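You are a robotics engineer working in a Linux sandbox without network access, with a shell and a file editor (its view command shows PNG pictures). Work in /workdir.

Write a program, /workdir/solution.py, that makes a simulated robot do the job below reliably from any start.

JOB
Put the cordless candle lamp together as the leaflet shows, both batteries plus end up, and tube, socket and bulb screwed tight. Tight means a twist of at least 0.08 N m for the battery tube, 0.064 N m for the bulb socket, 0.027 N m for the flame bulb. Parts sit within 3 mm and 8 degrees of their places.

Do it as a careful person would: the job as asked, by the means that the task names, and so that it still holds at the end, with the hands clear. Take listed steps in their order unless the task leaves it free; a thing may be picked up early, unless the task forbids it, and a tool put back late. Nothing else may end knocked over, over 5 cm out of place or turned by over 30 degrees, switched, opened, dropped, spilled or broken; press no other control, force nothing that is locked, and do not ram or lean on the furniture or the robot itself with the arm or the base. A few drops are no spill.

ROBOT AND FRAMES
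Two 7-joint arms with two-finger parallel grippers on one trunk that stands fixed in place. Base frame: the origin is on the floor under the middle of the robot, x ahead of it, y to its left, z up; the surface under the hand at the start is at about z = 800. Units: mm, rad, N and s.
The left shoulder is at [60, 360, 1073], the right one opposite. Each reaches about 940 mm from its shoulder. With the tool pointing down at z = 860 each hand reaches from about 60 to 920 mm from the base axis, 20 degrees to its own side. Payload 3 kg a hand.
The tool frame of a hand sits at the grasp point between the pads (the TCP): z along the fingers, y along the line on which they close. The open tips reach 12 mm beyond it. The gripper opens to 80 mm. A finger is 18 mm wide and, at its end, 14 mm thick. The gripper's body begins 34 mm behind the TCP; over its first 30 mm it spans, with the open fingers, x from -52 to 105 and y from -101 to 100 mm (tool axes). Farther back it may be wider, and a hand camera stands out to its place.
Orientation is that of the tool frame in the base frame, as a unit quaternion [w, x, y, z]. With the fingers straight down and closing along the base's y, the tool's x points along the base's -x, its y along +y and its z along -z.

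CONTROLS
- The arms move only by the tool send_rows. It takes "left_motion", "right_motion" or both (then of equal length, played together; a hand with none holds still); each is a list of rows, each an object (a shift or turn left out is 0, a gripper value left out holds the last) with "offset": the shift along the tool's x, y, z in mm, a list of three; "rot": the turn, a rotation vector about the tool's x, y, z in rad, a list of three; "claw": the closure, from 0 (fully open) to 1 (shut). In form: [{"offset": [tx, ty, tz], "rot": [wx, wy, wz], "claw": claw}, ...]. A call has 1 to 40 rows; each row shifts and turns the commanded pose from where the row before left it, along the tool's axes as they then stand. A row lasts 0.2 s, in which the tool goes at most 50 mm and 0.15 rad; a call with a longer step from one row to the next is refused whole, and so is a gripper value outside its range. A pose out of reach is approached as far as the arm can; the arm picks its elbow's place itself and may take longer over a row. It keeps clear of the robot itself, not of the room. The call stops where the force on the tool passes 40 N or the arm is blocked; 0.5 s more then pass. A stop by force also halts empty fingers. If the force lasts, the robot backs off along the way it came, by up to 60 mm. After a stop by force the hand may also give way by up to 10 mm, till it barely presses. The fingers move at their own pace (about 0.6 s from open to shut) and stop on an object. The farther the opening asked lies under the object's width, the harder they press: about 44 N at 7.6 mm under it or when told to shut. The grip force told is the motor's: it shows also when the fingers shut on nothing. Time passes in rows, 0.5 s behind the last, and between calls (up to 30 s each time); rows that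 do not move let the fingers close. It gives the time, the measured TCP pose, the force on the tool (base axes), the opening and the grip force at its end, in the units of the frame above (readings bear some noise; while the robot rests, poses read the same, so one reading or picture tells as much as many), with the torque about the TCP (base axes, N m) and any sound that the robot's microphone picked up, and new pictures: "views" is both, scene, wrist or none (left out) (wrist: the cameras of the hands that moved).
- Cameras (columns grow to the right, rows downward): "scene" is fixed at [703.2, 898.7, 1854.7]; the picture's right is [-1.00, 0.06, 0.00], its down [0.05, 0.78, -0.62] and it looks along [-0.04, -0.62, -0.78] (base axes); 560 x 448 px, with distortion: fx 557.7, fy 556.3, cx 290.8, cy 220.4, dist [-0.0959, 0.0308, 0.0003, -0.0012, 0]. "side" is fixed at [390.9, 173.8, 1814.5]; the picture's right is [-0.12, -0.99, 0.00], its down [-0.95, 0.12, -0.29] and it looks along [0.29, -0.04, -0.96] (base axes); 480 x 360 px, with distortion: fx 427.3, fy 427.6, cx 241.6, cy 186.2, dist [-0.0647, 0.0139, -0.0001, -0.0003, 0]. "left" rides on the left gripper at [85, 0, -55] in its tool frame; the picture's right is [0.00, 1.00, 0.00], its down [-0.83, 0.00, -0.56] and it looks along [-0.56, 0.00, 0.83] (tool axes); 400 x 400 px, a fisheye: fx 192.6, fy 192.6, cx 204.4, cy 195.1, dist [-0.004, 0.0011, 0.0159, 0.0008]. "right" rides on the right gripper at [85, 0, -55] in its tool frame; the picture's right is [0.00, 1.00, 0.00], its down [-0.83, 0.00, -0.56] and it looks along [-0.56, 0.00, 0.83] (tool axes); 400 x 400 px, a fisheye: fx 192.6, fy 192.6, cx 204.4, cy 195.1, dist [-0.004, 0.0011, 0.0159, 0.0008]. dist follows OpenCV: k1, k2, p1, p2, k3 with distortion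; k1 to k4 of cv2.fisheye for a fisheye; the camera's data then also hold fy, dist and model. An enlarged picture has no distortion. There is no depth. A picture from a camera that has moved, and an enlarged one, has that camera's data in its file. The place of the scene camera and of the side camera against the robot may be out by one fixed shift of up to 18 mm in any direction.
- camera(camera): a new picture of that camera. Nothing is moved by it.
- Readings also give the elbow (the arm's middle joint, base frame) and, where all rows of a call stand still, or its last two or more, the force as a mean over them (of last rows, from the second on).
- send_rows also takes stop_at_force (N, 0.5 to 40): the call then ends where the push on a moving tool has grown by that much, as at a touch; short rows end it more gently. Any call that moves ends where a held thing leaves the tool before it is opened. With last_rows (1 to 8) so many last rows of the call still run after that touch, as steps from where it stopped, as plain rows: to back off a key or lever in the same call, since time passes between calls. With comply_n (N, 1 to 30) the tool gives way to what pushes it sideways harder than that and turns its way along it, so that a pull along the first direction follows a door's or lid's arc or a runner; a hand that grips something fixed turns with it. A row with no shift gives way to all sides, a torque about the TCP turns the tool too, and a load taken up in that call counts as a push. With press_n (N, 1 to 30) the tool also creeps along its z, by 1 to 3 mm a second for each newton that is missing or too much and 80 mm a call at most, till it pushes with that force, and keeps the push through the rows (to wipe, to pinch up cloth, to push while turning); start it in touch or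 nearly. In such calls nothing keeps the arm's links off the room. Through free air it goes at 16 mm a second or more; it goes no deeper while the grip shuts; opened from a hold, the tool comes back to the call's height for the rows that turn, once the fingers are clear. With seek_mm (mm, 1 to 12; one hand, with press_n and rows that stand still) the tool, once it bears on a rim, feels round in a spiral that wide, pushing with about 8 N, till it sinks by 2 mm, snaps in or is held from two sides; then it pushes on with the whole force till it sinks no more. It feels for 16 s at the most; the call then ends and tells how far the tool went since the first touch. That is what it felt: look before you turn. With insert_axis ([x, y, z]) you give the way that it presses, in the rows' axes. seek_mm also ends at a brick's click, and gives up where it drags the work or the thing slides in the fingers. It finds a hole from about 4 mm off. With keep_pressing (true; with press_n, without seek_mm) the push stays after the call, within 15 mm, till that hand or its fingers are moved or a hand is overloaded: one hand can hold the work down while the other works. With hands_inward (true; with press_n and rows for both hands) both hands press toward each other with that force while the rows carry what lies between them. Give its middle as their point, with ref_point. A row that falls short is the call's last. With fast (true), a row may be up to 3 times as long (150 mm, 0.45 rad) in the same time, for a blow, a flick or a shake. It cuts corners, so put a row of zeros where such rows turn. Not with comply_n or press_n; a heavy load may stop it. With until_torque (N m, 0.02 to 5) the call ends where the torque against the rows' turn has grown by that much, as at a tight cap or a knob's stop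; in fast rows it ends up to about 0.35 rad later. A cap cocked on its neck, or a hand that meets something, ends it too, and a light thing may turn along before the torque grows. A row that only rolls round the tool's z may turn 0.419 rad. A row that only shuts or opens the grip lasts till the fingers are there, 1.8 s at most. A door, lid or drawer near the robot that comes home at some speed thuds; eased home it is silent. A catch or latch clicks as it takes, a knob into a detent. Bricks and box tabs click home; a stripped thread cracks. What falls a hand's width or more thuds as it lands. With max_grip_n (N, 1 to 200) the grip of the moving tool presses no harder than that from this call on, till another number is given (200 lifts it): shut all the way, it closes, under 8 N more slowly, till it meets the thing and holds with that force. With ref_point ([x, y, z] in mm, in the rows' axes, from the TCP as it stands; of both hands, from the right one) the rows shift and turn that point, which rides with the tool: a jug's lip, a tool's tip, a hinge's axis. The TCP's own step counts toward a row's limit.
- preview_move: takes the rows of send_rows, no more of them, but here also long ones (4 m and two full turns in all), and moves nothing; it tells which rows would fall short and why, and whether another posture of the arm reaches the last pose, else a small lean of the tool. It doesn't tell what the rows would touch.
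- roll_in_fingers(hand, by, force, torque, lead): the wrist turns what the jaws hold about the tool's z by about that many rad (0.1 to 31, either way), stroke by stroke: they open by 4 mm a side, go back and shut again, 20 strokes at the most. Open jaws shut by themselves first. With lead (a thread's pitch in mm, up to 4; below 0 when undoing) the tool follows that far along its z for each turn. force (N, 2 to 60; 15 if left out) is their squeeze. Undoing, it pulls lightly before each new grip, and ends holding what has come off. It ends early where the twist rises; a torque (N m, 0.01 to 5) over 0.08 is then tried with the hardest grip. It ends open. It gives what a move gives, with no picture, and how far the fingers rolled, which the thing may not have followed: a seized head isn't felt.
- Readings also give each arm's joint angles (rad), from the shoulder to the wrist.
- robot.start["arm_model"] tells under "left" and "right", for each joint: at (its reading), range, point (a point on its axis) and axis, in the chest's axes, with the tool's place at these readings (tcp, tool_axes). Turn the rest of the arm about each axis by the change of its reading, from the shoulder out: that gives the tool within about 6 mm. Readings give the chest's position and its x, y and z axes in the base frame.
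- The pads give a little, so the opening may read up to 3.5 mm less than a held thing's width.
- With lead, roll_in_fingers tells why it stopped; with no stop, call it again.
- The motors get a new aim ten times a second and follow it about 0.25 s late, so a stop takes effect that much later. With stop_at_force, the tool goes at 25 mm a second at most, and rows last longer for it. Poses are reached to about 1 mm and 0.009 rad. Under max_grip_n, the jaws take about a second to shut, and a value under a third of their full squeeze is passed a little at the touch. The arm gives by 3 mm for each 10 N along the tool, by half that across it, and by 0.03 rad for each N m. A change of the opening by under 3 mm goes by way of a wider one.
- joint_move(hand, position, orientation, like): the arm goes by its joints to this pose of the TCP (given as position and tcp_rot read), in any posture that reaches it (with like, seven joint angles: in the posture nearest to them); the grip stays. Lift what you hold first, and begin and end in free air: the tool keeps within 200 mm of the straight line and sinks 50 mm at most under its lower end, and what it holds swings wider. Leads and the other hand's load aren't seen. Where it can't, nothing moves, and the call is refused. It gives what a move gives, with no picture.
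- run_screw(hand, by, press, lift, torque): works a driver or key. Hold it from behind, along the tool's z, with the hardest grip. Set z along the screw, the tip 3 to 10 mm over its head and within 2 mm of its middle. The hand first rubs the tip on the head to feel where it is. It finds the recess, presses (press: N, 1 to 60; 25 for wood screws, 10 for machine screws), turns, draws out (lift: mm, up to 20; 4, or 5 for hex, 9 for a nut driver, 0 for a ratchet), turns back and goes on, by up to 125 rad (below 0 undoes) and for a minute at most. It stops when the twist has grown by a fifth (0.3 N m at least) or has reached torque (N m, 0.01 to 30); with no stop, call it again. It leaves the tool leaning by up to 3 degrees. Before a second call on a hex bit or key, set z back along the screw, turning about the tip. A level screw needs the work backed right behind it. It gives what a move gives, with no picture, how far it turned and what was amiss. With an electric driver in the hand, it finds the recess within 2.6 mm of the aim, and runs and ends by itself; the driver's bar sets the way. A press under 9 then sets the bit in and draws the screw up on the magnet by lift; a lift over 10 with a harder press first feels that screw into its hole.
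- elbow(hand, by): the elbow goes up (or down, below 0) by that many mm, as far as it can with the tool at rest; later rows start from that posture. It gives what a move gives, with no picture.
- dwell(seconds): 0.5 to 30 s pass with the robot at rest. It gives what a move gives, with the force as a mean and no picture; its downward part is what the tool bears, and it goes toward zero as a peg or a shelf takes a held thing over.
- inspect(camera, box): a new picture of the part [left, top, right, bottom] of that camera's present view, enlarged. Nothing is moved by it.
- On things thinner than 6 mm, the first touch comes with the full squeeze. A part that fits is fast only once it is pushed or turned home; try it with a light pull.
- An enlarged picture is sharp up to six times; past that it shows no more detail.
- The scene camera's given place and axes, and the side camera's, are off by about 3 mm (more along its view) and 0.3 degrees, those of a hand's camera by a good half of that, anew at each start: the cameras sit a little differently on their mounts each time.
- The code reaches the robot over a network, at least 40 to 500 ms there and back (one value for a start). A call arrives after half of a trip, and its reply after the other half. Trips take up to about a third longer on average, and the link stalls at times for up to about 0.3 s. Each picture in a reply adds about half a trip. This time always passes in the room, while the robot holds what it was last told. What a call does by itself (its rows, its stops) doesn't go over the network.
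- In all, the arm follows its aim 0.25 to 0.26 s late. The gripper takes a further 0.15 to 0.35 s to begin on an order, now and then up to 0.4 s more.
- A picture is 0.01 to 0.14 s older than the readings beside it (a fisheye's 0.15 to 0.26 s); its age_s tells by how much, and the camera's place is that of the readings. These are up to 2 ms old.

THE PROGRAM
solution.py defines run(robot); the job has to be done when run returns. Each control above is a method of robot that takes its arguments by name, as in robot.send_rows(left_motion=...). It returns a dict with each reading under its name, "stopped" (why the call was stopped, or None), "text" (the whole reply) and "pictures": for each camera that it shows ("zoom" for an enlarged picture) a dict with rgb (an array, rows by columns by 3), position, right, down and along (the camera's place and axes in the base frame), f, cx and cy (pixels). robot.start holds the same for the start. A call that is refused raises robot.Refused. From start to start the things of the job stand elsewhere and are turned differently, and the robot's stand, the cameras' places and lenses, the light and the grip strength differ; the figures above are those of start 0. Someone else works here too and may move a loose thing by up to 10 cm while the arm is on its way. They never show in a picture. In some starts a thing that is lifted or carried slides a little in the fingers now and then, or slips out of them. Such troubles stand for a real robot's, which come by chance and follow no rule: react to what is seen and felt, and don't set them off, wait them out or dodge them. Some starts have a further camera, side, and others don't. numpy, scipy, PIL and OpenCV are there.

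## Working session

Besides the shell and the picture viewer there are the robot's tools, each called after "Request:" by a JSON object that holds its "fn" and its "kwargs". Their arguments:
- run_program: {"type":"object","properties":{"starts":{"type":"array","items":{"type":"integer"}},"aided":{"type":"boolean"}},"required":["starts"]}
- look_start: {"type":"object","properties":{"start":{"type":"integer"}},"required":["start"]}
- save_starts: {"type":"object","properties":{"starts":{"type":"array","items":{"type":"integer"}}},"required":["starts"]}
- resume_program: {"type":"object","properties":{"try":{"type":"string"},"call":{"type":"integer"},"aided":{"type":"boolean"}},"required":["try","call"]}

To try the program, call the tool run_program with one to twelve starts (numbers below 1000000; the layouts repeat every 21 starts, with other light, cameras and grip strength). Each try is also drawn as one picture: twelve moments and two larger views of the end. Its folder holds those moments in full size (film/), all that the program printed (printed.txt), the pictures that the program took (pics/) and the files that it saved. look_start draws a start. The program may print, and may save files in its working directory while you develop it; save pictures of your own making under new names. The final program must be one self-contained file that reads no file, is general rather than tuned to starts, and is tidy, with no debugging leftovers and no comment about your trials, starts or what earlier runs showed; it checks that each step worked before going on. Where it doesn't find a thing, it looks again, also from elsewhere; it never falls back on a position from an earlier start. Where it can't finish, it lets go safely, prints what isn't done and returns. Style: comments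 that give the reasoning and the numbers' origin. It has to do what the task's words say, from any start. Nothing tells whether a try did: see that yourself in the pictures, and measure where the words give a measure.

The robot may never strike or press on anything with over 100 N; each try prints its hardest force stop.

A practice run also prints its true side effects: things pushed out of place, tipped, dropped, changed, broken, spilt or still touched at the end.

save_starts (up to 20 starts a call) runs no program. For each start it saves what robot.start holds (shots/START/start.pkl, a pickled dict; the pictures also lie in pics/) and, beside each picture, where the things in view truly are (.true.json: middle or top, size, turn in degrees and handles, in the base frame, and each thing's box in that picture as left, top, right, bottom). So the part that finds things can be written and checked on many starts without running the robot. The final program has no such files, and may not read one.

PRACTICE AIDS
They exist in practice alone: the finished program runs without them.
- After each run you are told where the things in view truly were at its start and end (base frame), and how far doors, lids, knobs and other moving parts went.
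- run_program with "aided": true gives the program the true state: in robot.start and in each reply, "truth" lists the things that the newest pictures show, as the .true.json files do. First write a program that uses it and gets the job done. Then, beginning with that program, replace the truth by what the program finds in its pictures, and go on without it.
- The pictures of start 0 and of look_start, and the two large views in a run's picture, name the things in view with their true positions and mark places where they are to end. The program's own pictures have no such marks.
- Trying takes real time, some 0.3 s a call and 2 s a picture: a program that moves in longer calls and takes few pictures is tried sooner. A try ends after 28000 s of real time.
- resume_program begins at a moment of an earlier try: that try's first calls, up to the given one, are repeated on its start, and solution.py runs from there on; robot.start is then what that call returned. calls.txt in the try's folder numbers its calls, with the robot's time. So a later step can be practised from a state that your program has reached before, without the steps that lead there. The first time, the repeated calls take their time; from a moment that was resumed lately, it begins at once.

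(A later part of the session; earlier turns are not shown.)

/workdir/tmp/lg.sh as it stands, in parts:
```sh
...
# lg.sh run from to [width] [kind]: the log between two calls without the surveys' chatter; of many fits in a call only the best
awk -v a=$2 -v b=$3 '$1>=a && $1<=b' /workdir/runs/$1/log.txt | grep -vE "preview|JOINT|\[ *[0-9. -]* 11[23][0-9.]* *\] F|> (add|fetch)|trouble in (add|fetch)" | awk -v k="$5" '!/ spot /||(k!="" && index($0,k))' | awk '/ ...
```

Request:
{"fn": "run_program", "kwargs": {"starts": [236,237,238,239,240,241,242,243,244,245], "aided": true}}

```text
start 236: the program ran to its end; ended at 872 s after 356 calls; force stops 0; side effects: none; picture: runs/049_start236/film.png
truly, at the start (base frame, mm): weighted lamp foot middle [694.0, -79.0, 820.0], turned 140.0 degrees; battery middle [607.0, -380.0, 825.0], turned 35.0 degrees; battery middle [757.0, -235.0, 825.0], turned 28.0 degrees; candle sleeve middle [598.0, -8.0, 848.0], turned -86.0 degrees; holly ring middle [582.0, -133.0, 808.0], turned -93.0 degrees; battery tube middle [578.0, 98.0, 860.0], turned -167.0 degrees; bulb socket middle [641.0, 187.0, 811.0], turned 104.0 degrees; flame bulb middle [597.0, -206.0, 829.0], turned 53.0 degrees; leaflet middle [787.0, 229.0, 933.0], turned -88.0 degrees; drilled parts block middle [680.0, -300.0, 810.0], turned -90.0 degrees
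truly, at the end (base frame, mm): weighted lamp foot middle [682.0, -69.0, 820.0], turned 149.0 degrees; battery middle [668.0, -13.0, 812.0], turned 34.0 degrees; battery middle [757.0, -235.0, 825.0], turned 28.0 degrees; candle sleeve middle [598.0, -8.0, 848.0], turned -86.0 degrees; holly ring middle [582.0, -133.0, 808.0], turned -93.0 degrees; battery tube middle [682.0, -69.0, 890.0], turned -175.0 degrees; bulb socket middle [641.0, 187.0, 811.0], turned 104.0 degrees; flame bulb middle [597.0, -206.0, 829.0], turned 53.0 degrees; drilled parts block middle [680.0, -300.0, 810.0], turned -90.0 degrees; tissue box middle [729.0, 602.0, 836.0], turned -72.0 degrees
truly, parts that move: top wrapping sideboard drawer slides from 0 (shut) to 308 (open) mm: 0 at the start, 0 to 0 on the way, 0 at the end; right wrapping sideboard door turns from 0 (shut) to 108 (open) degrees: 0 at the start, 0 to 0 on the way, 0 at the end
Step 3, attempt 1: the battery left the fingers.
Step 3, attempt 2: the battery does not sit as it should.
Step 3, attempt 3: the battery does not sit as it should.
Step 3, attempt 4: the battery is not to be seen on the lamp.
Step 3, attempt 5: the battery does not sit as it should.
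Step 3, attempt 6: the battery does not sit as it should.
Step 3, attempt 7: the battery is not to be seen on the lamp.
Step 3, attempt 8: the battery does not sit as it should.
Step 3, attempt 9: the battery does not sit as it should.
Step 3, attempt 10: the battery is not to be seen on the lamp.
Step 3, attempt 11: the battery does not sit as it should.
Step 3, attempt 12: the battery does not sit as it should.
Not done: battery, battery, candle sleeve, holly ring, bulb socket, flame bulb.
robot time 872 s, calls 356, real 1234 s

start 237: the program ran to its end; ended at 525 s after 270 calls; force stops 0; side effects: none; picture: runs/049_start237/film.png
truly, at the start (base frame, mm): weighted lamp foot middle [735.0, -35.0, 820.0], turned -103.0 degrees; battery middle [704.0, -122.0, 825.0], turned 40.0 degrees; battery middle [589.0, -131.0, 825.0], turned 53.0 degrees; candle sleeve middle [898.0, -271.0, 848.0], turned 92.0 degrees; holly ring middle [614.0, 38.0, 808.0], turned -36.0 degrees; battery tube middle [772.0, -159.0, 860.0], turned 86.0 degrees; bulb socket middle [598.0, 272.0, 811.0], turned 169.0 degrees; flame bulb middle [619.0, -319.0, 829.0], turned 161.0 degrees; leaflet middle [823.0, 269.0, 933.0], turned -93.0 degrees; drilled parts block middle [680.0, -250.0, 810.0], turned -90.0 degrees
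truly, at the end (base frame, mm): weighted lamp foot middle [687.0, -38.0, 820.0], turned -124.0 degrees; battery middle [687.0, -38.0, 923.0], turned 19.0 degrees; battery middle [688.0, -39.0, 873.0], turned 43.0 degrees; candle sleeve middle [687.0, -39.0, 892.0], turned 139.0 degrees; holly ring middle [688.0, -38.0, 852.0], turned -43.0 degrees; battery tube middle [687.0, -38.0, 890.0], turned 74.0 degrees; bulb socket middle [687.0, -38.0, 954.0], turned 131.0 degrees; flame bulb middle [687.0, -38.0, 984.0], turned -136.0 degrees
truly, parts that move: top wrapping sideboard drawer slides from 0 (shut) to 308 (open) mm: 0 at the start, 0 to 0 on the way, 0 at the end; right wrapping sideboard door turns from 0 (shut) to 108 (open) degrees: 0 at the start, 0 to 0 on the way, 0 at the end; middle wrapping sideboard drawer slides from 0 (shut) to 308 (open) mm: 0 at the start, 0 to 0 on the way, 0 at the end
Step 2, attempt 1: the battery tube left the fingers.
The lamp is together.
robot time 525 s, calls 270, real 758 s

start 238: the program ran to its end; ended at 690 s after 294 calls; force stops 0; side effects: none; picture: runs/049_start238/film.png
truly, at the start (base frame, mm): weighted lamp foot middle [810.0, -84.0, 820.0], turned 115.0 degrees; battery middle [709.0, -246.0, 825.0], turned -114.0 degrees; battery middle [667.0, -31.0, 825.0], turned -77.0 degrees; candle sleeve middle [907.0, -116.0, 848.0], turned 17.0 degrees; holly ring middle [707.0, 43.0, 808.0], turned 12.0 degrees; battery tube middle [869.0, -213.0, 860.0], turned -43.0 degrees; bulb socket middle [755.0, 113.0, 811.0], turned 96.0 degrees; flame bulb middle [680.0, -285.0, 829.0], turned -154.0 degrees
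truly, at the end (base frame, mm): weighted lamp foot middle [745.0, -67.0, 820.0], turned -24.0 degrees; battery middle [744.0, -66.0, 873.0], turned -102.0 degrees; battery middle [745.0, -66.0, 923.0], turned 21.0 degrees; candle sleeve middle [745.0, -66.0, 892.0], turned -96.0 degrees; holly ring middle [745.0, -67.0, 852.0], turned -32.0 degrees; battery tube middle [745.0, -67.0, 890.0], turned 70.0 degrees; bulb socket middle [745.0, -67.0, 954.0], turned -53.0 degrees; flame bulb middle [745.0, -67.0, 984.0], turned -151.0 degrees
truly, parts that move: top wrapping sideboard drawer slides from 0 (shut) to 308 (open) mm: 0 at the start, 0 to 0 on the way, 0 at the end; right wrapping sideboard door turns from 0 (shut) to 108 (open) degrees: 0 at the start, 0 to 0 on the way, 0 at the end; middle wrapping sideboard drawer slides from 0 (shut) to 308 (open) mm: 0 at the start, 0 to 0 on the way, 0 at the end
Step 2, attempt 1: the battery tube left the fingers.
The lamp is together.
robot time 690 s, calls 294, real 1081 s

start 239: the program ran to its end; ended at 790 s after 374 calls; force stops 0; side effects: lamp cell on the floor; picture: runs/049_start239/film.png
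truly, at the start (base frame, mm): weighted lamp foot middle [666.0, 190.0, 820.0], turned 109.0 degrees; battery middle [640.0, -273.0, 825.0], turned 1.0 degrees; battery middle [832.0, -403.0, 825.0], turned -54.0 degrees; candle sleeve middle [734.0, -130.0, 848.0], turned -22.0 degrees; holly ring middle [633.0, 2.0, 808.0], turned 136.0 degrees; battery tube middle [801.0, -154.0, 860.0], turned 170.0 degrees; bulb socket middle [731.0, -58.0, 811.0], turned 173.0 degrees; flame bulb middle [896.0, -165.0, 829.0], turned -177.0 degrees; leaflet middle [889.0, 170.0, 933.0], turned -90.0 degrees; drilled parts block middle [730.0, -350.0, 810.0], turned -90.0 degrees
truly, at the end (base frame, mm): weighted lamp foot middle [640.0, 132.0, 820.0], turned 120.0 degrees; battery middle [-1290.0, 651.0, 7.0], turned 64.0 degrees; battery middle [832.0, -403.0, 825.0], turned -54.0 degrees; candle sleeve middle [734.0, -130.0, 848.0], turned -22.0 degrees; holly ring middle [686.0, -104.0, 808.0], turned -179.0 degrees; battery tube middle [640.0, 132.0, 890.0], turned -154.0 degrees; bulb socket middle [731.0, -58.0, 811.0], turned 173.0 degrees; flame bulb middle [896.0, -165.0, 829.0], turned -177.0 degrees; drilled parts block middle [730.0, -350.0, 810.0], turned -90.0 degrees
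truly, parts that move: top wrapping sideboard drawer slides from 0 (shut) to 308 (open) mm: 0 at the start, 0 to 0 on the way, 0 at the end; right wrapping sideboard door turns from 0 (shut) to 108 (open) degrees: 0 at the start, 0 to 0 on the way, 0 at the end
Step 2, attempt 1: the foot is not where it was.
Step 3, attempt 1: the battery left the fingers.
Step 3, attempt 2: the battery does not sit as it should.
Step 3, attempt 3: the battery does not sit as it should.
Step 3, attempt 4: the battery is not to be seen on the lamp.
Step 3, attempt 5: the battery does not sit as it should.
Step 3, attempt 6: the battery does not sit as it should.
Step 3, attempt 7: the battery is not to be seen on the lamp.
Step 3, attempt 8: the battery does not sit as it should.
Step 3, attempt 9: the battery does not sit as it should.
Step 3, attempt 10: the battery is not to be seen on the lamp.
Step 3, attempt 11: the battery does not sit as it should.
Step 3, attempt 12: the battery does not sit as it should.
Not done: battery, battery, candle sleeve, holly ring, bulb socket, flame bulb.
robot time 790 s, calls 374, real 1304 s

start 240: the program ran to its end; ended at 1502 s after 546 calls; force stops 0; side effects: lamp bulb on the floor; picture: runs/049_start240/film.png
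truly, at the start (base frame, mm): weighted lamp foot middle [833.0, -352.0, 820.0], turned -174.0 degrees; battery middle [562.0, -230.0, 825.0], turned 27.0 degrees; battery middle [568.0, -157.0, 825.0], turned -176.0 degrees; candle sleeve middle [585.0, -352.0, 848.0], turned -76.0 degrees; holly ring middle [677.0, -27.0, 808.0], turned -70.0 degrees; battery tube middle [745.0, -129.0, 860.0], turned -25.0 degrees; bulb socket middle [575.0, 117.0, 811.0], turned 106.0 degrees; flame bulb middle [829.0, -233.0, 829.0], turned -112.0 degrees; drilled parts block middle [680.0, -350.0, 810.0], turned -90.0 degrees; leaflet middle [829.0, 170.0, 933.0], turned -91.0 degrees
truly, at the end (base frame, mm): weighted lamp foot middle [790.0, -367.0, 820.0], turned -142.0 degrees; battery middle [791.0, -367.0, 873.0], turned 15.0 degrees; battery middle [791.0, -367.0, 923.0], turned 164.0 degrees; candle sleeve middle [791.0, -367.0, 892.0], turned -74.0 degrees; holly ring middle [790.0, -367.0, 852.0], turned -54.0 degrees; battery tube middle [790.0, -367.0, 890.0], turned -52.0 degrees; bulb socket middle [790.0, -367.0, 954.0], turned 70.0 degrees; flame bulb middle [511.0, -1206.0, 10.0], turned 172.0 degrees; drilled parts block middle [680.0, -350.0, 810.0], turned -90.0 degrees; tissue box middle [729.0, 551.0, 836.0], turned -72.0 degrees
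truly, parts that move: top wrapping sideboard drawer slides from 0 (shut) to 308 (open) mm: 0 at the start, 0 to 0 on the way, 0 at the end; right wrapping sideboard door turns from 0 (shut) to 108 (open) degrees: 0 at the start, 0 to 0 on the way, 0 at the end; middle wrapping sideboard drawer slides from 0 (shut) to 308 (open) mm: 0 at the start, 0 to 0 on the way, 0 at the end
Step 2, attempt 1: the battery tube left the fingers.
Step 8, attempt 1: the flame bulb is not where it was.
Step 8, attempt 2: the flame bulb is not to be seen on the lamp.
Step 8, attempt 3: the flame bulb is not to be seen on the lamp.
Step 8, attempt 4: the flame bulb is not to be seen on the lamp.
Step 8, attempt 5: the flame bulb is not to be seen on the lamp.
Step 8, attempt 6: the flame bulb is not to be seen on the lamp.
Step 8, attempt 7: the flame bulb is not to be seen on the lamp.
Step 8, attempt 8: the flame bulb is not to be seen on the lamp.
Step 8, attempt 9: the flame bulb is not to be seen on the lamp.
Step 8, attempt 10: the flame bulb is not to be seen on the lamp.
Step 8, attempt 11: the flame bulb is not to be seen on the lamp.
Step 8, attempt 12: the flame bulb is not to be seen on the lamp.
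Not done: flame bulb.
robot time 1502 s, calls 546, real 1683 s

start 241: the program ran to its end; ended at 680 s after 287 calls; force stops 0; side effects: none; picture: runs/049_start241/film.png
truly, at the start (base frame, mm): weighted lamp foot middle [713.0, 31.0, 820.0], turned -15.0 degrees; battery middle [631.0, 101.0, 825.0], turned -78.0 degrees; battery middle [857.0, -289.0, 825.0], turned 78.0 degrees; candle sleeve middle [767.0, -93.0, 848.0], turned -59.0 degrees; holly ring middle [650.0, 294.0, 808.0], turned -20.0 degrees; battery tube middle [611.0, -65.0, 860.0], turned 76.0 degrees; bulb socket middle [601.0, 211.0, 811.0], turned 114.0 degrees; flame bulb middle [758.0, -199.0, 829.0], turned -30.0 degrees; drilled parts block middle [680.0, -200.0, 810.0], turned -90.0 degrees
truly, at the end (base frame, mm): weighted lamp foot middle [719.0, 31.0, 820.0], turned -34.0 degrees; battery middle [719.0, 31.0, 923.0], turned -37.0 degrees; candle sleeve middle [719.0, 31.0, 892.0], turned -58.0 degrees; holly ring middle [719.0, 30.0, 852.0], turned -77.0 degrees; battery tube middle [719.0, 31.0, 890.0], turned 69.0 degrees; bulb socket middle [719.0, 31.0, 954.0], turned 85.0 degrees; flame bulb middle [719.0, 31.0, 984.0], turned 70.0 degrees
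truly, parts that move: top wrapping sideboard drawer slides from 0 (shut) to 308 (open) mm: 0 at the start, 0 to 0 on the way, 0 at the end; middle wrapping sideboard drawer slides from 0 (shut) to 308 (open) mm: 0 at the start, 0 to 0 on the way, 0 at the end
Step 4, attempt 1: the battery left the fingers.
The lamp is together.
robot time 680 s, calls 287, real 1140 s

start 242: the program ran to its end; ended at 780 s after 318 calls; force stops 0; side effects: none; picture: runs/049_start242/film.png
truly, at the start (base frame, mm): weighted lamp foot middle [696.0, -88.0, 820.0], turned -36.0 degrees; battery middle [824.0, -157.0, 825.0], turned 7.0 degrees; battery middle [583.0, -305.0, 825.0], turned 156.0 degrees; candle sleeve middle [775.0, -271.0, 848.0], turned -120.0 degrees; holly ring middle [599.0, 59.0, 808.0], turned -165.0 degrees; battery tube middle [867.0, -41.0, 860.0], turned 4.0 degrees; bulb socket middle [566.0, -17.0, 811.0], turned 25.0 degrees; flame bulb middle [583.0, -385.0, 829.0], turned -10.0 degrees; drilled parts block middle [680.0, -300.0, 810.0], turned -90.0 degrees; leaflet middle [833.0, 229.0, 933.0], turned -91.0 degrees
truly, at the end (base frame, mm): weighted lamp foot middle [698.0, -86.0, 820.0], turned -36.0 degrees; battery middle [699.0, -85.0, 873.0], turned 47.0 degrees; battery middle [699.0, -85.0, 923.0], turned 37.0 degrees; candle sleeve middle [699.0, -85.0, 892.0], turned -103.0 degrees; holly ring middle [699.0, -85.0, 852.0], turned -177.0 degrees; battery tube middle [698.0, -86.0, 890.0], turned 45.0 degrees; bulb socket middle [698.0, -86.0, 954.0], turned 15.0 degrees; flame bulb middle [698.0, -86.0, 984.0], turned 12.0 degrees; drilled parts block middle [680.0, -300.0, 810.0], turned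 -90.0 degrees; tissue box middle [729.0, 601.0, 836.0], turned -72.0 degrees
truly, parts that move: top wrapping sideboard drawer slides from 0 (shut) to 308 (open) mm: 0 at the start, 0 to 0 on the way, 0 at the end; right wrapping sideboard door turns from 0 (shut) to 108 (open) degrees: 0 at the start, 0 to 0 on the way, 0 at the end
Step 3, attempt 1: the battery left the fingers.
Step 4, attempt 1: the battery is not where it was.
The lamp is together.
robot time 780 s, calls 318, real 1404 s

start 243: the program ran to its end; ended at 599 s after 275 calls; force stops 0; side effects: none; picture: runs/049_start243/film.png
truly, at the start (base frame, mm): weighted lamp foot middle [835.0, -158.0, 820.0], turned 31.0 degrees; battery middle [871.0, -306.0, 825.0], turned 73.0 degrees; battery middle [668.0, -87.0, 825.0], turned -111.0 degrees; candle sleeve middle [659.0, -173.0, 848.0], turned 111.0 degrees; holly ring middle [624.0, 235.0, 808.0], turned -113.0 degrees; battery tube middle [791.0, -319.0, 860.0], turned 143.0 degrees; bulb socket middle [625.0, -80.0, 811.0], turned -124.0 degrees; flame bulb middle [828.0, -386.0, 829.0], turned -48.0 degrees; leaflet middle [827.0, 142.0, 933.0], turned -90.0 degrees
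truly, at the end (base frame, mm): weighted lamp foot middle [622.0, 79.0, 820.0], turned 11.0 degrees; battery middle [622.0, 80.0, 923.0], turned 117.0 degrees; battery middle [622.0, 80.0, 873.0], turned -83.0 degrees; candle sleeve middle [622.0, 79.0, 892.0], turned 96.0 degrees; holly ring middle [622.0, 80.0, 852.0], turned -146.0 degrees; battery tube middle [622.0, 79.0, 890.0], turned 153.0 degrees; bulb socket middle [622.0, 79.0, 954.0], turned -136.0 degrees; flame bulb middle [622.0, 79.0, 984.0], turned 139.0 degrees; drilled parts block middle [680.0, -350.0, 810.0], turned -90.0 degrees; tissue box middle [729.0, 551.0, 836.0], turned -72.0 degrees
truly, parts that move: top wrapping sideboard drawer slides from 0 (shut) to 308 (open) mm: 0 at the start, 0 to 0 on the way, 0 at the end; middle wrapping sideboard drawer slides from 0 (shut) to 308 (open) mm: 0 at the start, 0 to 0 on the way, 0 at the end; right wrapping sideboard door turns from 0 (shut) to 108 (open) degrees: 0 at the start, 0 to 0 on the way, 0 at the end
Step 8, attempt 1: the flame bulb left the fingers.
The lamp is together.
robot time 599 s, calls 275, real 785 s

start 244: the program ran to its end; ended at 624 s after 280 calls; force stops 0; side effects: none; picture: runs/049_start244/film.png
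truly, at the start (base frame, mm): weighted lamp foot middle [645.0, 251.0, 820.0], turned 180.0 degrees; battery middle [584.0, -101.0, 825.0], turned 178.0 degrees; battery middle [611.0, -183.0, 825.0], turned 96.0 degrees; candle sleeve middle [828.0, -231.0, 848.0], turned 73.0 degrees; holly ring middle [596.0, -12.0, 808.0], turned 45.0 degrees; battery tube middle [847.0, -111.0, 860.0], turned -126.0 degrees; bulb socket middle [726.0, 55.0, 811.0], turned -13.0 degrees; flame bulb middle [765.0, 2.0, 829.0], turned 157.0 degrees; drilled parts block middle [680.0, -200.0, 810.0], turned -90.0 degrees; leaflet middle [821.0, 299.0, 933.0], turned -90.0 degrees
truly, at the end (base frame, mm): weighted lamp foot middle [638.0, 130.0, 820.0], turned 142.0 degrees; battery middle [638.0, 130.0, 873.0], turned 172.0 degrees; battery middle [638.0, 130.0, 923.0], turned 138.0 degrees; candle sleeve middle [639.0, 129.0, 892.0], turned -42.0 degrees; holly ring middle [639.0, 130.0, 852.0], turned 41.0 degrees; battery tube middle [638.0, 130.0, 890.0], turned -80.0 degrees; bulb socket middle [638.0, 130.0, 954.0], turned -20.0 degrees; flame bulb middle [638.0, 130.0, 984.0], turned 165.0 degrees
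truly, parts that move: top wrapping sideboard drawer slides from 0 (shut) to 308 (open) mm: 0 at the start, 0 to 0 on the way, 0 at the end; middle wrapping sideboard drawer slides from 0 (shut) to 308 (open) mm: 0 at the start, 0 to 0 on the way, 0 at the end; right wrapping sideboard door turns from 0 (shut) to 108 (open) degrees: 0 at the start, 0 to 0 on the way, 0 at the end
Step 5, attempt 1: the candle sleeve left the fingers.
The lamp is together.
robot time 624 s, calls 280, real 955 s

start 245: the program ran to its end; ended at 704 s after 273 calls; force stops 0; side effects: none; picture: runs/049_start245/film.png
truly, at the start (base frame, mm): weighted lamp foot middle [632.0, -52.0, 820.0], turned 160.0 degrees; battery middle [728.0, -1.0, 825.0], turned 158.0 degrees; battery middle [564.0, -235.0, 825.0], turned -168.0 degrees; candle sleeve middle [862.0, -145.0, 848.0], turned -100.0 degrees; holly ring middle [610.0, 115.0, 808.0], turned -120.0 degrees; battery tube middle [593.0, -293.0, 860.0], turned -145.0 degrees; bulb socket middle [644.0, 277.0, 811.0], turned 166.0 degrees; flame bulb middle [735.0, -115.0, 829.0], turned 40.0 degrees; drilled parts block middle [680.0, -300.0, 810.0], turned -90.0 degrees; leaflet middle [785.0, 237.0, 933.0], turned -91.0 degrees
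truly, at the end (base frame, mm): weighted lamp foot middle [622.0, -11.0, 820.0], turned 154.0 degrees; battery middle [728.0, -1.0, 825.0], turned 158.0 degrees; battery middle [564.0, -235.0, 825.0], turned -168.0 degrees; candle sleeve middle [862.0, -145.0, 848.0], turned -100.0 degrees; holly ring middle [603.0, 121.0, 808.0], turned -115.0 degrees; battery tube middle [674.0, 143.0, 813.0], turned -149.0 degrees; bulb socket middle [644.0, 277.0, 811.0], turned 166.0 degrees; flame bulb middle [735.0, -115.0, 829.0], turned 40.0 degrees; drilled parts block middle [680.0, -300.0, 810.0], turned -90.0 degrees; tissue box middle [729.0, 601.0, 836.0], turned -72.0 degrees
truly, parts that move: top wrapping sideboard drawer slides from 0 (shut) to 308 (open) mm: 0 at the start, 0 to 0 on the way, 0 at the end; right wrapping sideboard door turns from 0 (shut) to 108 (open) degrees: 0 at the start, 0 to 0 on the way, 0 at the end
Step 2, attempt 1: the battery tube left the fingers.
Step 2, attempt 2: there is no way to bring the battery tube to the lamp.
Step 2, attempt 3: there is no way to bring the battery tube to the lamp.
Step 2, attempt 4: there is no way to bring the battery tube to the lamp.
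Step 2, attempt 5: there is no way to bring the battery tube to the lamp.
Step 2, attempt 6: there is no way to bring the battery tube to the lamp.
Step 2, attempt 7: there is no way to bring the battery tube to the lamp.
Step 2, attempt 8: there is no way to bring the battery tube to the lamp.
Step 2, attempt 9: there is no way to bring the battery tube to the lamp.
Step 2, attempt 10: there is no way to bring the battery tube to the lamp.
Step 2, attempt 11: there is no way to bring the battery tube to the lamp.
Step 2, attempt 12: there is no way to bring the battery tube to the lamp.
Not done: battery tube, battery, battery, candle sleeve, holly ring, bulb socket, flame bulb.
robot time 704 s, calls 273, real 2217 s
```

```bash
cd /workdir; cp tmp/final_v5.py solution.py; cp -r src tmp/src_v6b; export OMP_NUM_THREADS=1 OPENBLAS_NUM_THREADS=1; grep -nE "SABOTAGE|heard|left the tool|> pick_up|> shift|trouble in (pick|insert|set|take)" runs/049_start240/log.txt | sed -E "s/ j (-?[0-9.]+ ){7}sw/ sw/; s/array//g; s/  +/ /g" | cut -c1-165 | head -24; grep "spot flame bulb" runs/049_start240/log.txt | grep -v " 0.00$" | cut -c1-150 | head -8
```

```text
17: 20 32 > pick_up right foot cost 31 [834.14, -354.96, 831.5, 0.0, -0.0, 0.35] -> ('foot', ([ 787., -365., 800.]), ([0., 0., 1.]))
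38: 37 99 > pick_up right battery tube cost 0 [746.15, -130.45, 910.0, 0.0, -0.0, 1.18] -> None
46: 45 115 SABOTAGE drop battery tube 20 23
47: 46 122 . r n=23 [ 806.2 -344.3 990.8] F [0.7 0.2 1. ] Tz 0.00 w 31.0 sw -0.03 ['heard: thud']
49: 47 124 ! trouble in insert the battery tube left the fingers
72: 66 153 > pick_up right battery tube cost 331 [891.63, -235.62, 815.73, 0.12, -0.33, 0.34] -> ('battery tube', ([ 769.5, -153.2, 816.8]), ([-1. , -0.3, -0.1]))
88: 83 231 > pick_up right battery tube cost 72 [745.05, -160.34, 817.91, 0.12, -0.42, 0.29] -> None
144:128 356 > pick_up right battery cost 0 [561.56, -232.25, 846.0, 0.0, -0.0, 1.11] -> None
170:148 397 > pick_up right battery cost 0 [567.93, -159.19, 846.0, 0.0, -0.0, 1.24] -> None
196:168 438 > pick_up right candle sleeve cost 0 [584.62, -353.42, 887.0, 0.0, -0.0, 0.87] -> None
223:187 482 > pick_up right holly ring cost 1 [676.57, -28.9, 813.5, 0.0, -0.0, 0.66] -> None
250:206 524 > pick_up right bulb socket cost 0 [574.67, 116.78, 814.0, 0.0, 0.0, 1.61] -> None
298:245 620 > pick_up right flame bulb cost 1 [829.97, -235.97, 829.5, 0.0, -0.0, 0.5] -> None
301:247 628 > pick_up right flame bulb cost 41 [854.8, -198.97, 829.45, 0.06, -0.16, 0.37] -> None
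305:251 635 ! trouble in pick_up the flame bulb is not where it was
321:269 665 > pick_up right flame bulb cost 268 [859.15, -189.54, 814.67, -0.1, -0.14, -0.62] -> ('flame bulb', ([ 829. , -242. , 810.5]), ([-0.4, 0.9, 0. ]))
337:286 737 > pick_up right flame bulb cost 117 [816.75, -215.76, 815.73, -0.26, -0.23, -0.84] -> None
357:303 784 . r n=7 [ 787.2 -361.7 1046.4] F [ 0.4 -0.5 1.2] Tz -0.01 w 40.8 sw 0.13 ['heard: thud, thud, thud']
362:306 790 ! trouble in take_on_lamp the flame bulb is not to be seen on the lamp
383:330 859 ! trouble in take_on_lamp the flame bulb is not to be seen on the lamp
403:353 931 ! trouble in take_on_lamp the flame bulb is not to be seen on the lamp
424:377 1006 ! trouble in take_on_lamp the flame bulb is not to be seen on the lamp
444:400 1071 ! trouble in take_on_lamp the flame bulb is not to be seen on the lamp
464:423 1142 ! trouble in take_on_lamp the flame bulb is not to be seen on the lamp
 20    32 spot flame bulb in v1+7 0.72 [ 828.4 -233.9  800. ] [0.0, 0.0, 1.0] err [-0.6 -0.9  0.5] tilt 0/0
 66   153 spot flame bulb in v15+7 0.74 [ 830. -236.  800.] [0.0, 0.0, 1.0] err [ 1.  -3.   0.5] tilt 0/0
 85   244 spot flame bulb in v26+0 0.23 [ 849.4 -197.8  800. ] [0.0, 0.0, 1.0] err [-11.6  -5.8  19.5] tilt 0/90
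247   628 spot flame bulb in v53+0 0.54 [ 855.3 -198.8  800. ] [0.0, 0.0, 1.0] err [-5.7 -6.8 19.5] tilt 0/90
269   665 spot flame bulb in v56+7 0.32 [ 851.3 -190.3  800. ] [0.0, 0.0, 1.0] err [-9.7  1.7 19.5] tilt 0/90
269   665 spot flame bulb in v56+7 0.71 [ 848.5 -165.8  810.5] [0.42, -0.91, 0.0] err [-0.2 -0.6  0.5] tilt 90/90
269   665 spot flame bulb in v56+7 0.17 [ 646.6 -390.7  830.5] [0.83, 0.55, 0.0] err [-189.8 -182.4   20.5] tilt 90/90
269   665 spot flame bulb in v56+7 0.08 [ 671.5 -367.8  820. ] [0.0, 0.0, 1.0] err [-189.5 -175.8   39.5] tilt 0/90
```

```bash
cd /workdir; ls; wc -l src/*.py; cmp solution.py tmp/final_v5.py && echo same; diff -rq src tmp/src_v6b
```

```text
dev
mk.sh
mkawk.sh
mkdrop.sh
mkflip.sh
mkres.sh
mksab.sh
pics
runs
shots
solution.py
src
start0
tmp
  262 src/0_head.py
  314 src/1_vision.py
  196 src/2_room.py
  337 src/3_hand.py
  335 src/4_plan.py
  441 src/5_job.py
 1885 total
same
```

```bash
cd /workdir; cat tmp/lg.sh; sh tmp/lg.sh 049_start240 270 306 220
```

```text
#!/bin/sh
# lg.sh run from to [width] [kind]: the log between two calls without the surveys' chatter; of many fits in a call only the best
awk -v a=$2 -v b=$3 '$1>=a && $1<=b' /workdir/runs/$1/log.txt | grep -vE "preview|JOINT|\[ *[0-9. -]* 11[23][0-9.]* *\] F|> (add|fetch)|trouble in (add|fetch)" | awk -v k="$5" '!/ spot /||(k!="" && index($0,k))' | awk '/fit2s? bulb socket/{match($0,/ s=[0-9.]+/); s=substr($0,RSTART+3,4)+0; if(!h||s>bs){bs=s;b=$0}; h=1; next} {if(h)print b; h=0; print} END{if(h)print b}' | sed -E "s/ j (-?[0-9.]+ ){7}sw/ sw/; s/'//g; s/  +/ /g; s/Tz -?[0-9.]+ //; s/ sw -?[0-9.]+//; s/stopped in row ([0-9]+) \([a-z]+ hand\): the force on the tool changed by as much as was asked/touch \1/" | cut -c1-${4:-170}
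273 704 . r n=19 {views: wrist} [ 847.5 -192.1 1050.7] F [0.1 0.2 0.1] w 54.3 
274 707 . r n=10 [ 859. -190. 848.6] F [-0.1 0.3 0.5] w 54.3 
275 707 #61 v65 fit2s flame bulb moved [0.7 1.3 0. ] s=0.58 like=0.79/1.00 err [-0.6 0.3 0.5] tilt 90/90 local [29.2 14.9 33.9] 100.2
276 710 . r n=4 [ 858.7 -189.1 837.1] F [ 0. -1.2 0.4] w 54.3 
277 714 . r n=13 {stop_at_force: 4.0} [ 857.6 -188. 814. ] F [0.4 0.3 0.1] w 54.3 
278 716 . r n=1 {max_grip_n: 30.0} [ 857.7 -188.1 814.2] F [ 1.2 -0.1 0.3] w 20.8 
278 716 > set_down right flame bulb
280 725 . r n=39 [ 819.1 -219. 868.7] F [-0.3 0.7 0.1] w 20.8 
281 727 . r n=4 [ 818.5 -218.8 843.6] F [0.2 0.2 0.4] w 20.8 
282 729 . r n=4 [ 819. -218.9 829.2] F [ 0.5 -0.3 -0.7] w 20.8 
283 734 . r n=25 {stop_at_force: 4.0} [ 819.2 -220.1 814. ] F [ 0.4 -0.6 0.2] w 20.7 ["touch 19; the commanded pose now lies on the rows line, as far along as the tool got"]
284 735 . r n=1 {max_grip_n: 200} [ 819.2 -220.1 814. ] F [ 0.2 -0.4 -0.8] w 40.6 
285 737 . r n=6 [ 819.1 -219.3 847.8] F [0.7 0.9 0. ] w 40.6 
286 737 #62 v66 fit2s flame bulb moved [-6. -0.5 0. ] s=0.51 like=0.78/1.00 err [-0.2 0.4 0.5] tilt 90/90 local [28.6 6.1 32.8] 99.9
286 737 > pick_up right flame bulb cost 117 [816.75, -215.76, 815.73, -0.26, -0.23, -0.84] -> None
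288 748 . r n=36 {views: wrist} [ 815.9 -216.9 1053.3] F [-1. 0.9 -0.3] w 54.5 
289 751 . r n=10 [ 816.4 -216.4 847.8] F [ 0. -0.1 0.7] w 54.5 
290 751 #63 v68 fit2s flame bulb moved [-0.1 -1.1 0. ] s=0.54 like=0.81/1.00 err [-0.2 -0.7 0.5] tilt 90/90 local [-10.1 -13.4 43.4] -69.7
291 754 . r n=4 [ 816. -216.4 837.1] F [-0.4 0. -0.6] w 54.5 
292 757 . r n=12 {stop_at_force: 4.0} [ 816.5 -217.3 815.6] F [-0.7 -0.6 -0.8] w 54.5 
293 760 . r n=1 {max_grip_n: 30.0} [ 816.6 -217.2 815.8] F [-0.3 -0.3 -0.2] w 21.0 
293 760 > insert right flame bulb
295 769 . r n=39 [ 799.2 -384. 1073.7] F [-0.4 -0.6 0.5] w 21.0 
296 772 . r n=7 [ 799.4 -383.9 1006.7] F [0.9 0.1 0. ] w 21.0 
297 772 #64 v69 fit1 flame bulb moved [ 0. 0. -3.3] s=0.33 like=0.62/0.96 err [ 1.2 -0.4 -3. ] tilt 0/15 local [-26.9 -0. 15.6] -69.8
297 772 #65 v69 fit1 flame bulb moved [ 0. 0. -3.2] s=0.33 like=0.62/0.96 err [ 1.2 -0.4 -3. ] tilt 0/15 local [-26.8 0. 15.5] -69.8
297 772 #66 v69 fit1s flame bulb moved [-0.3 0.6 -4.1] s=0.38 like=0.61/0.96 err [ 1.2 -0.5 -3.8] tilt 1/15 local [-27.9 -0. 15.3] -71.1
297 772 #67 v69 fit2s flame bulb moved [-0.8 1.4 -0.8] s=0.47 like=0.61/0.95 err [ 0.6 0.6 -0.6] tilt 1/15 local [-25.2 -0. 13.2] -70.8
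297 772 #68 v69 fit2 lamp moved [-0.9 2.5 0. ] s=0.59 like=0.79/0.66 err [0.2 0.7 0. ] tilt 0/0 local [-201.1 0.8 53.1] -69.7
298 775 . r n=5 [ 787.7 -360.9 1002.7] F [ 0.3 -0.7 0.6] w 21.0 
299 776 . r n=3 [ 787.6 -361.5 998.4] F [0.1 0.2 0. ] w 21.0 
300 778 . r n=6 {stop_at_force: 4.0} [ 787.4 -361.8 991.7] F [-0.4 -0.2 1.8] w 21.0 
301 780 . r n=4 {stop_at_force: 4.0} [ 787.2 -361.8 991.6] F [-0.1 0.1 2.2] w 21.0 ["touch 2; the commanded pose now lies on the rows line, as far along as the tool got"]
302 781 . r n=1 {max_grip_n: 200} [ 788. -362. 991.6] F [ 0.1 1.1 -1. ] w 40.8 
303 784 . r n=7 [ 787.2 -361.7 1046.4] F [ 0.4 -0.5 1.2] w 40.8 [heard: thud, thud, thud]
303 784 > take_on_lamp flame bulb right
305 790 . r n=24 [ 790.2 -366.1 1039.9] F [ 0.6 -0.6 0.2] w 40.8 
306 790 #69 v70 fit2 lamp moved [1.3 0.2 0. ] s=0.56 like=0.46/1.00 err [0.9 0.7 0. ] tilt 0/0 local [ -1.1 0.1 239.8] -0.4
306 790 #70 v70 fit1 flame bulb moved [ 0. 0. -1.5] s=0.22 like=-0.02/1.00 err [279.9 839.7 978.5] tilt 0/90 local [ 0. 0.1 80.7] -0.4
306 790 ! trouble in take_on_lamp the flame bulb is not to be seen on the lamp
306 790 > survey
```

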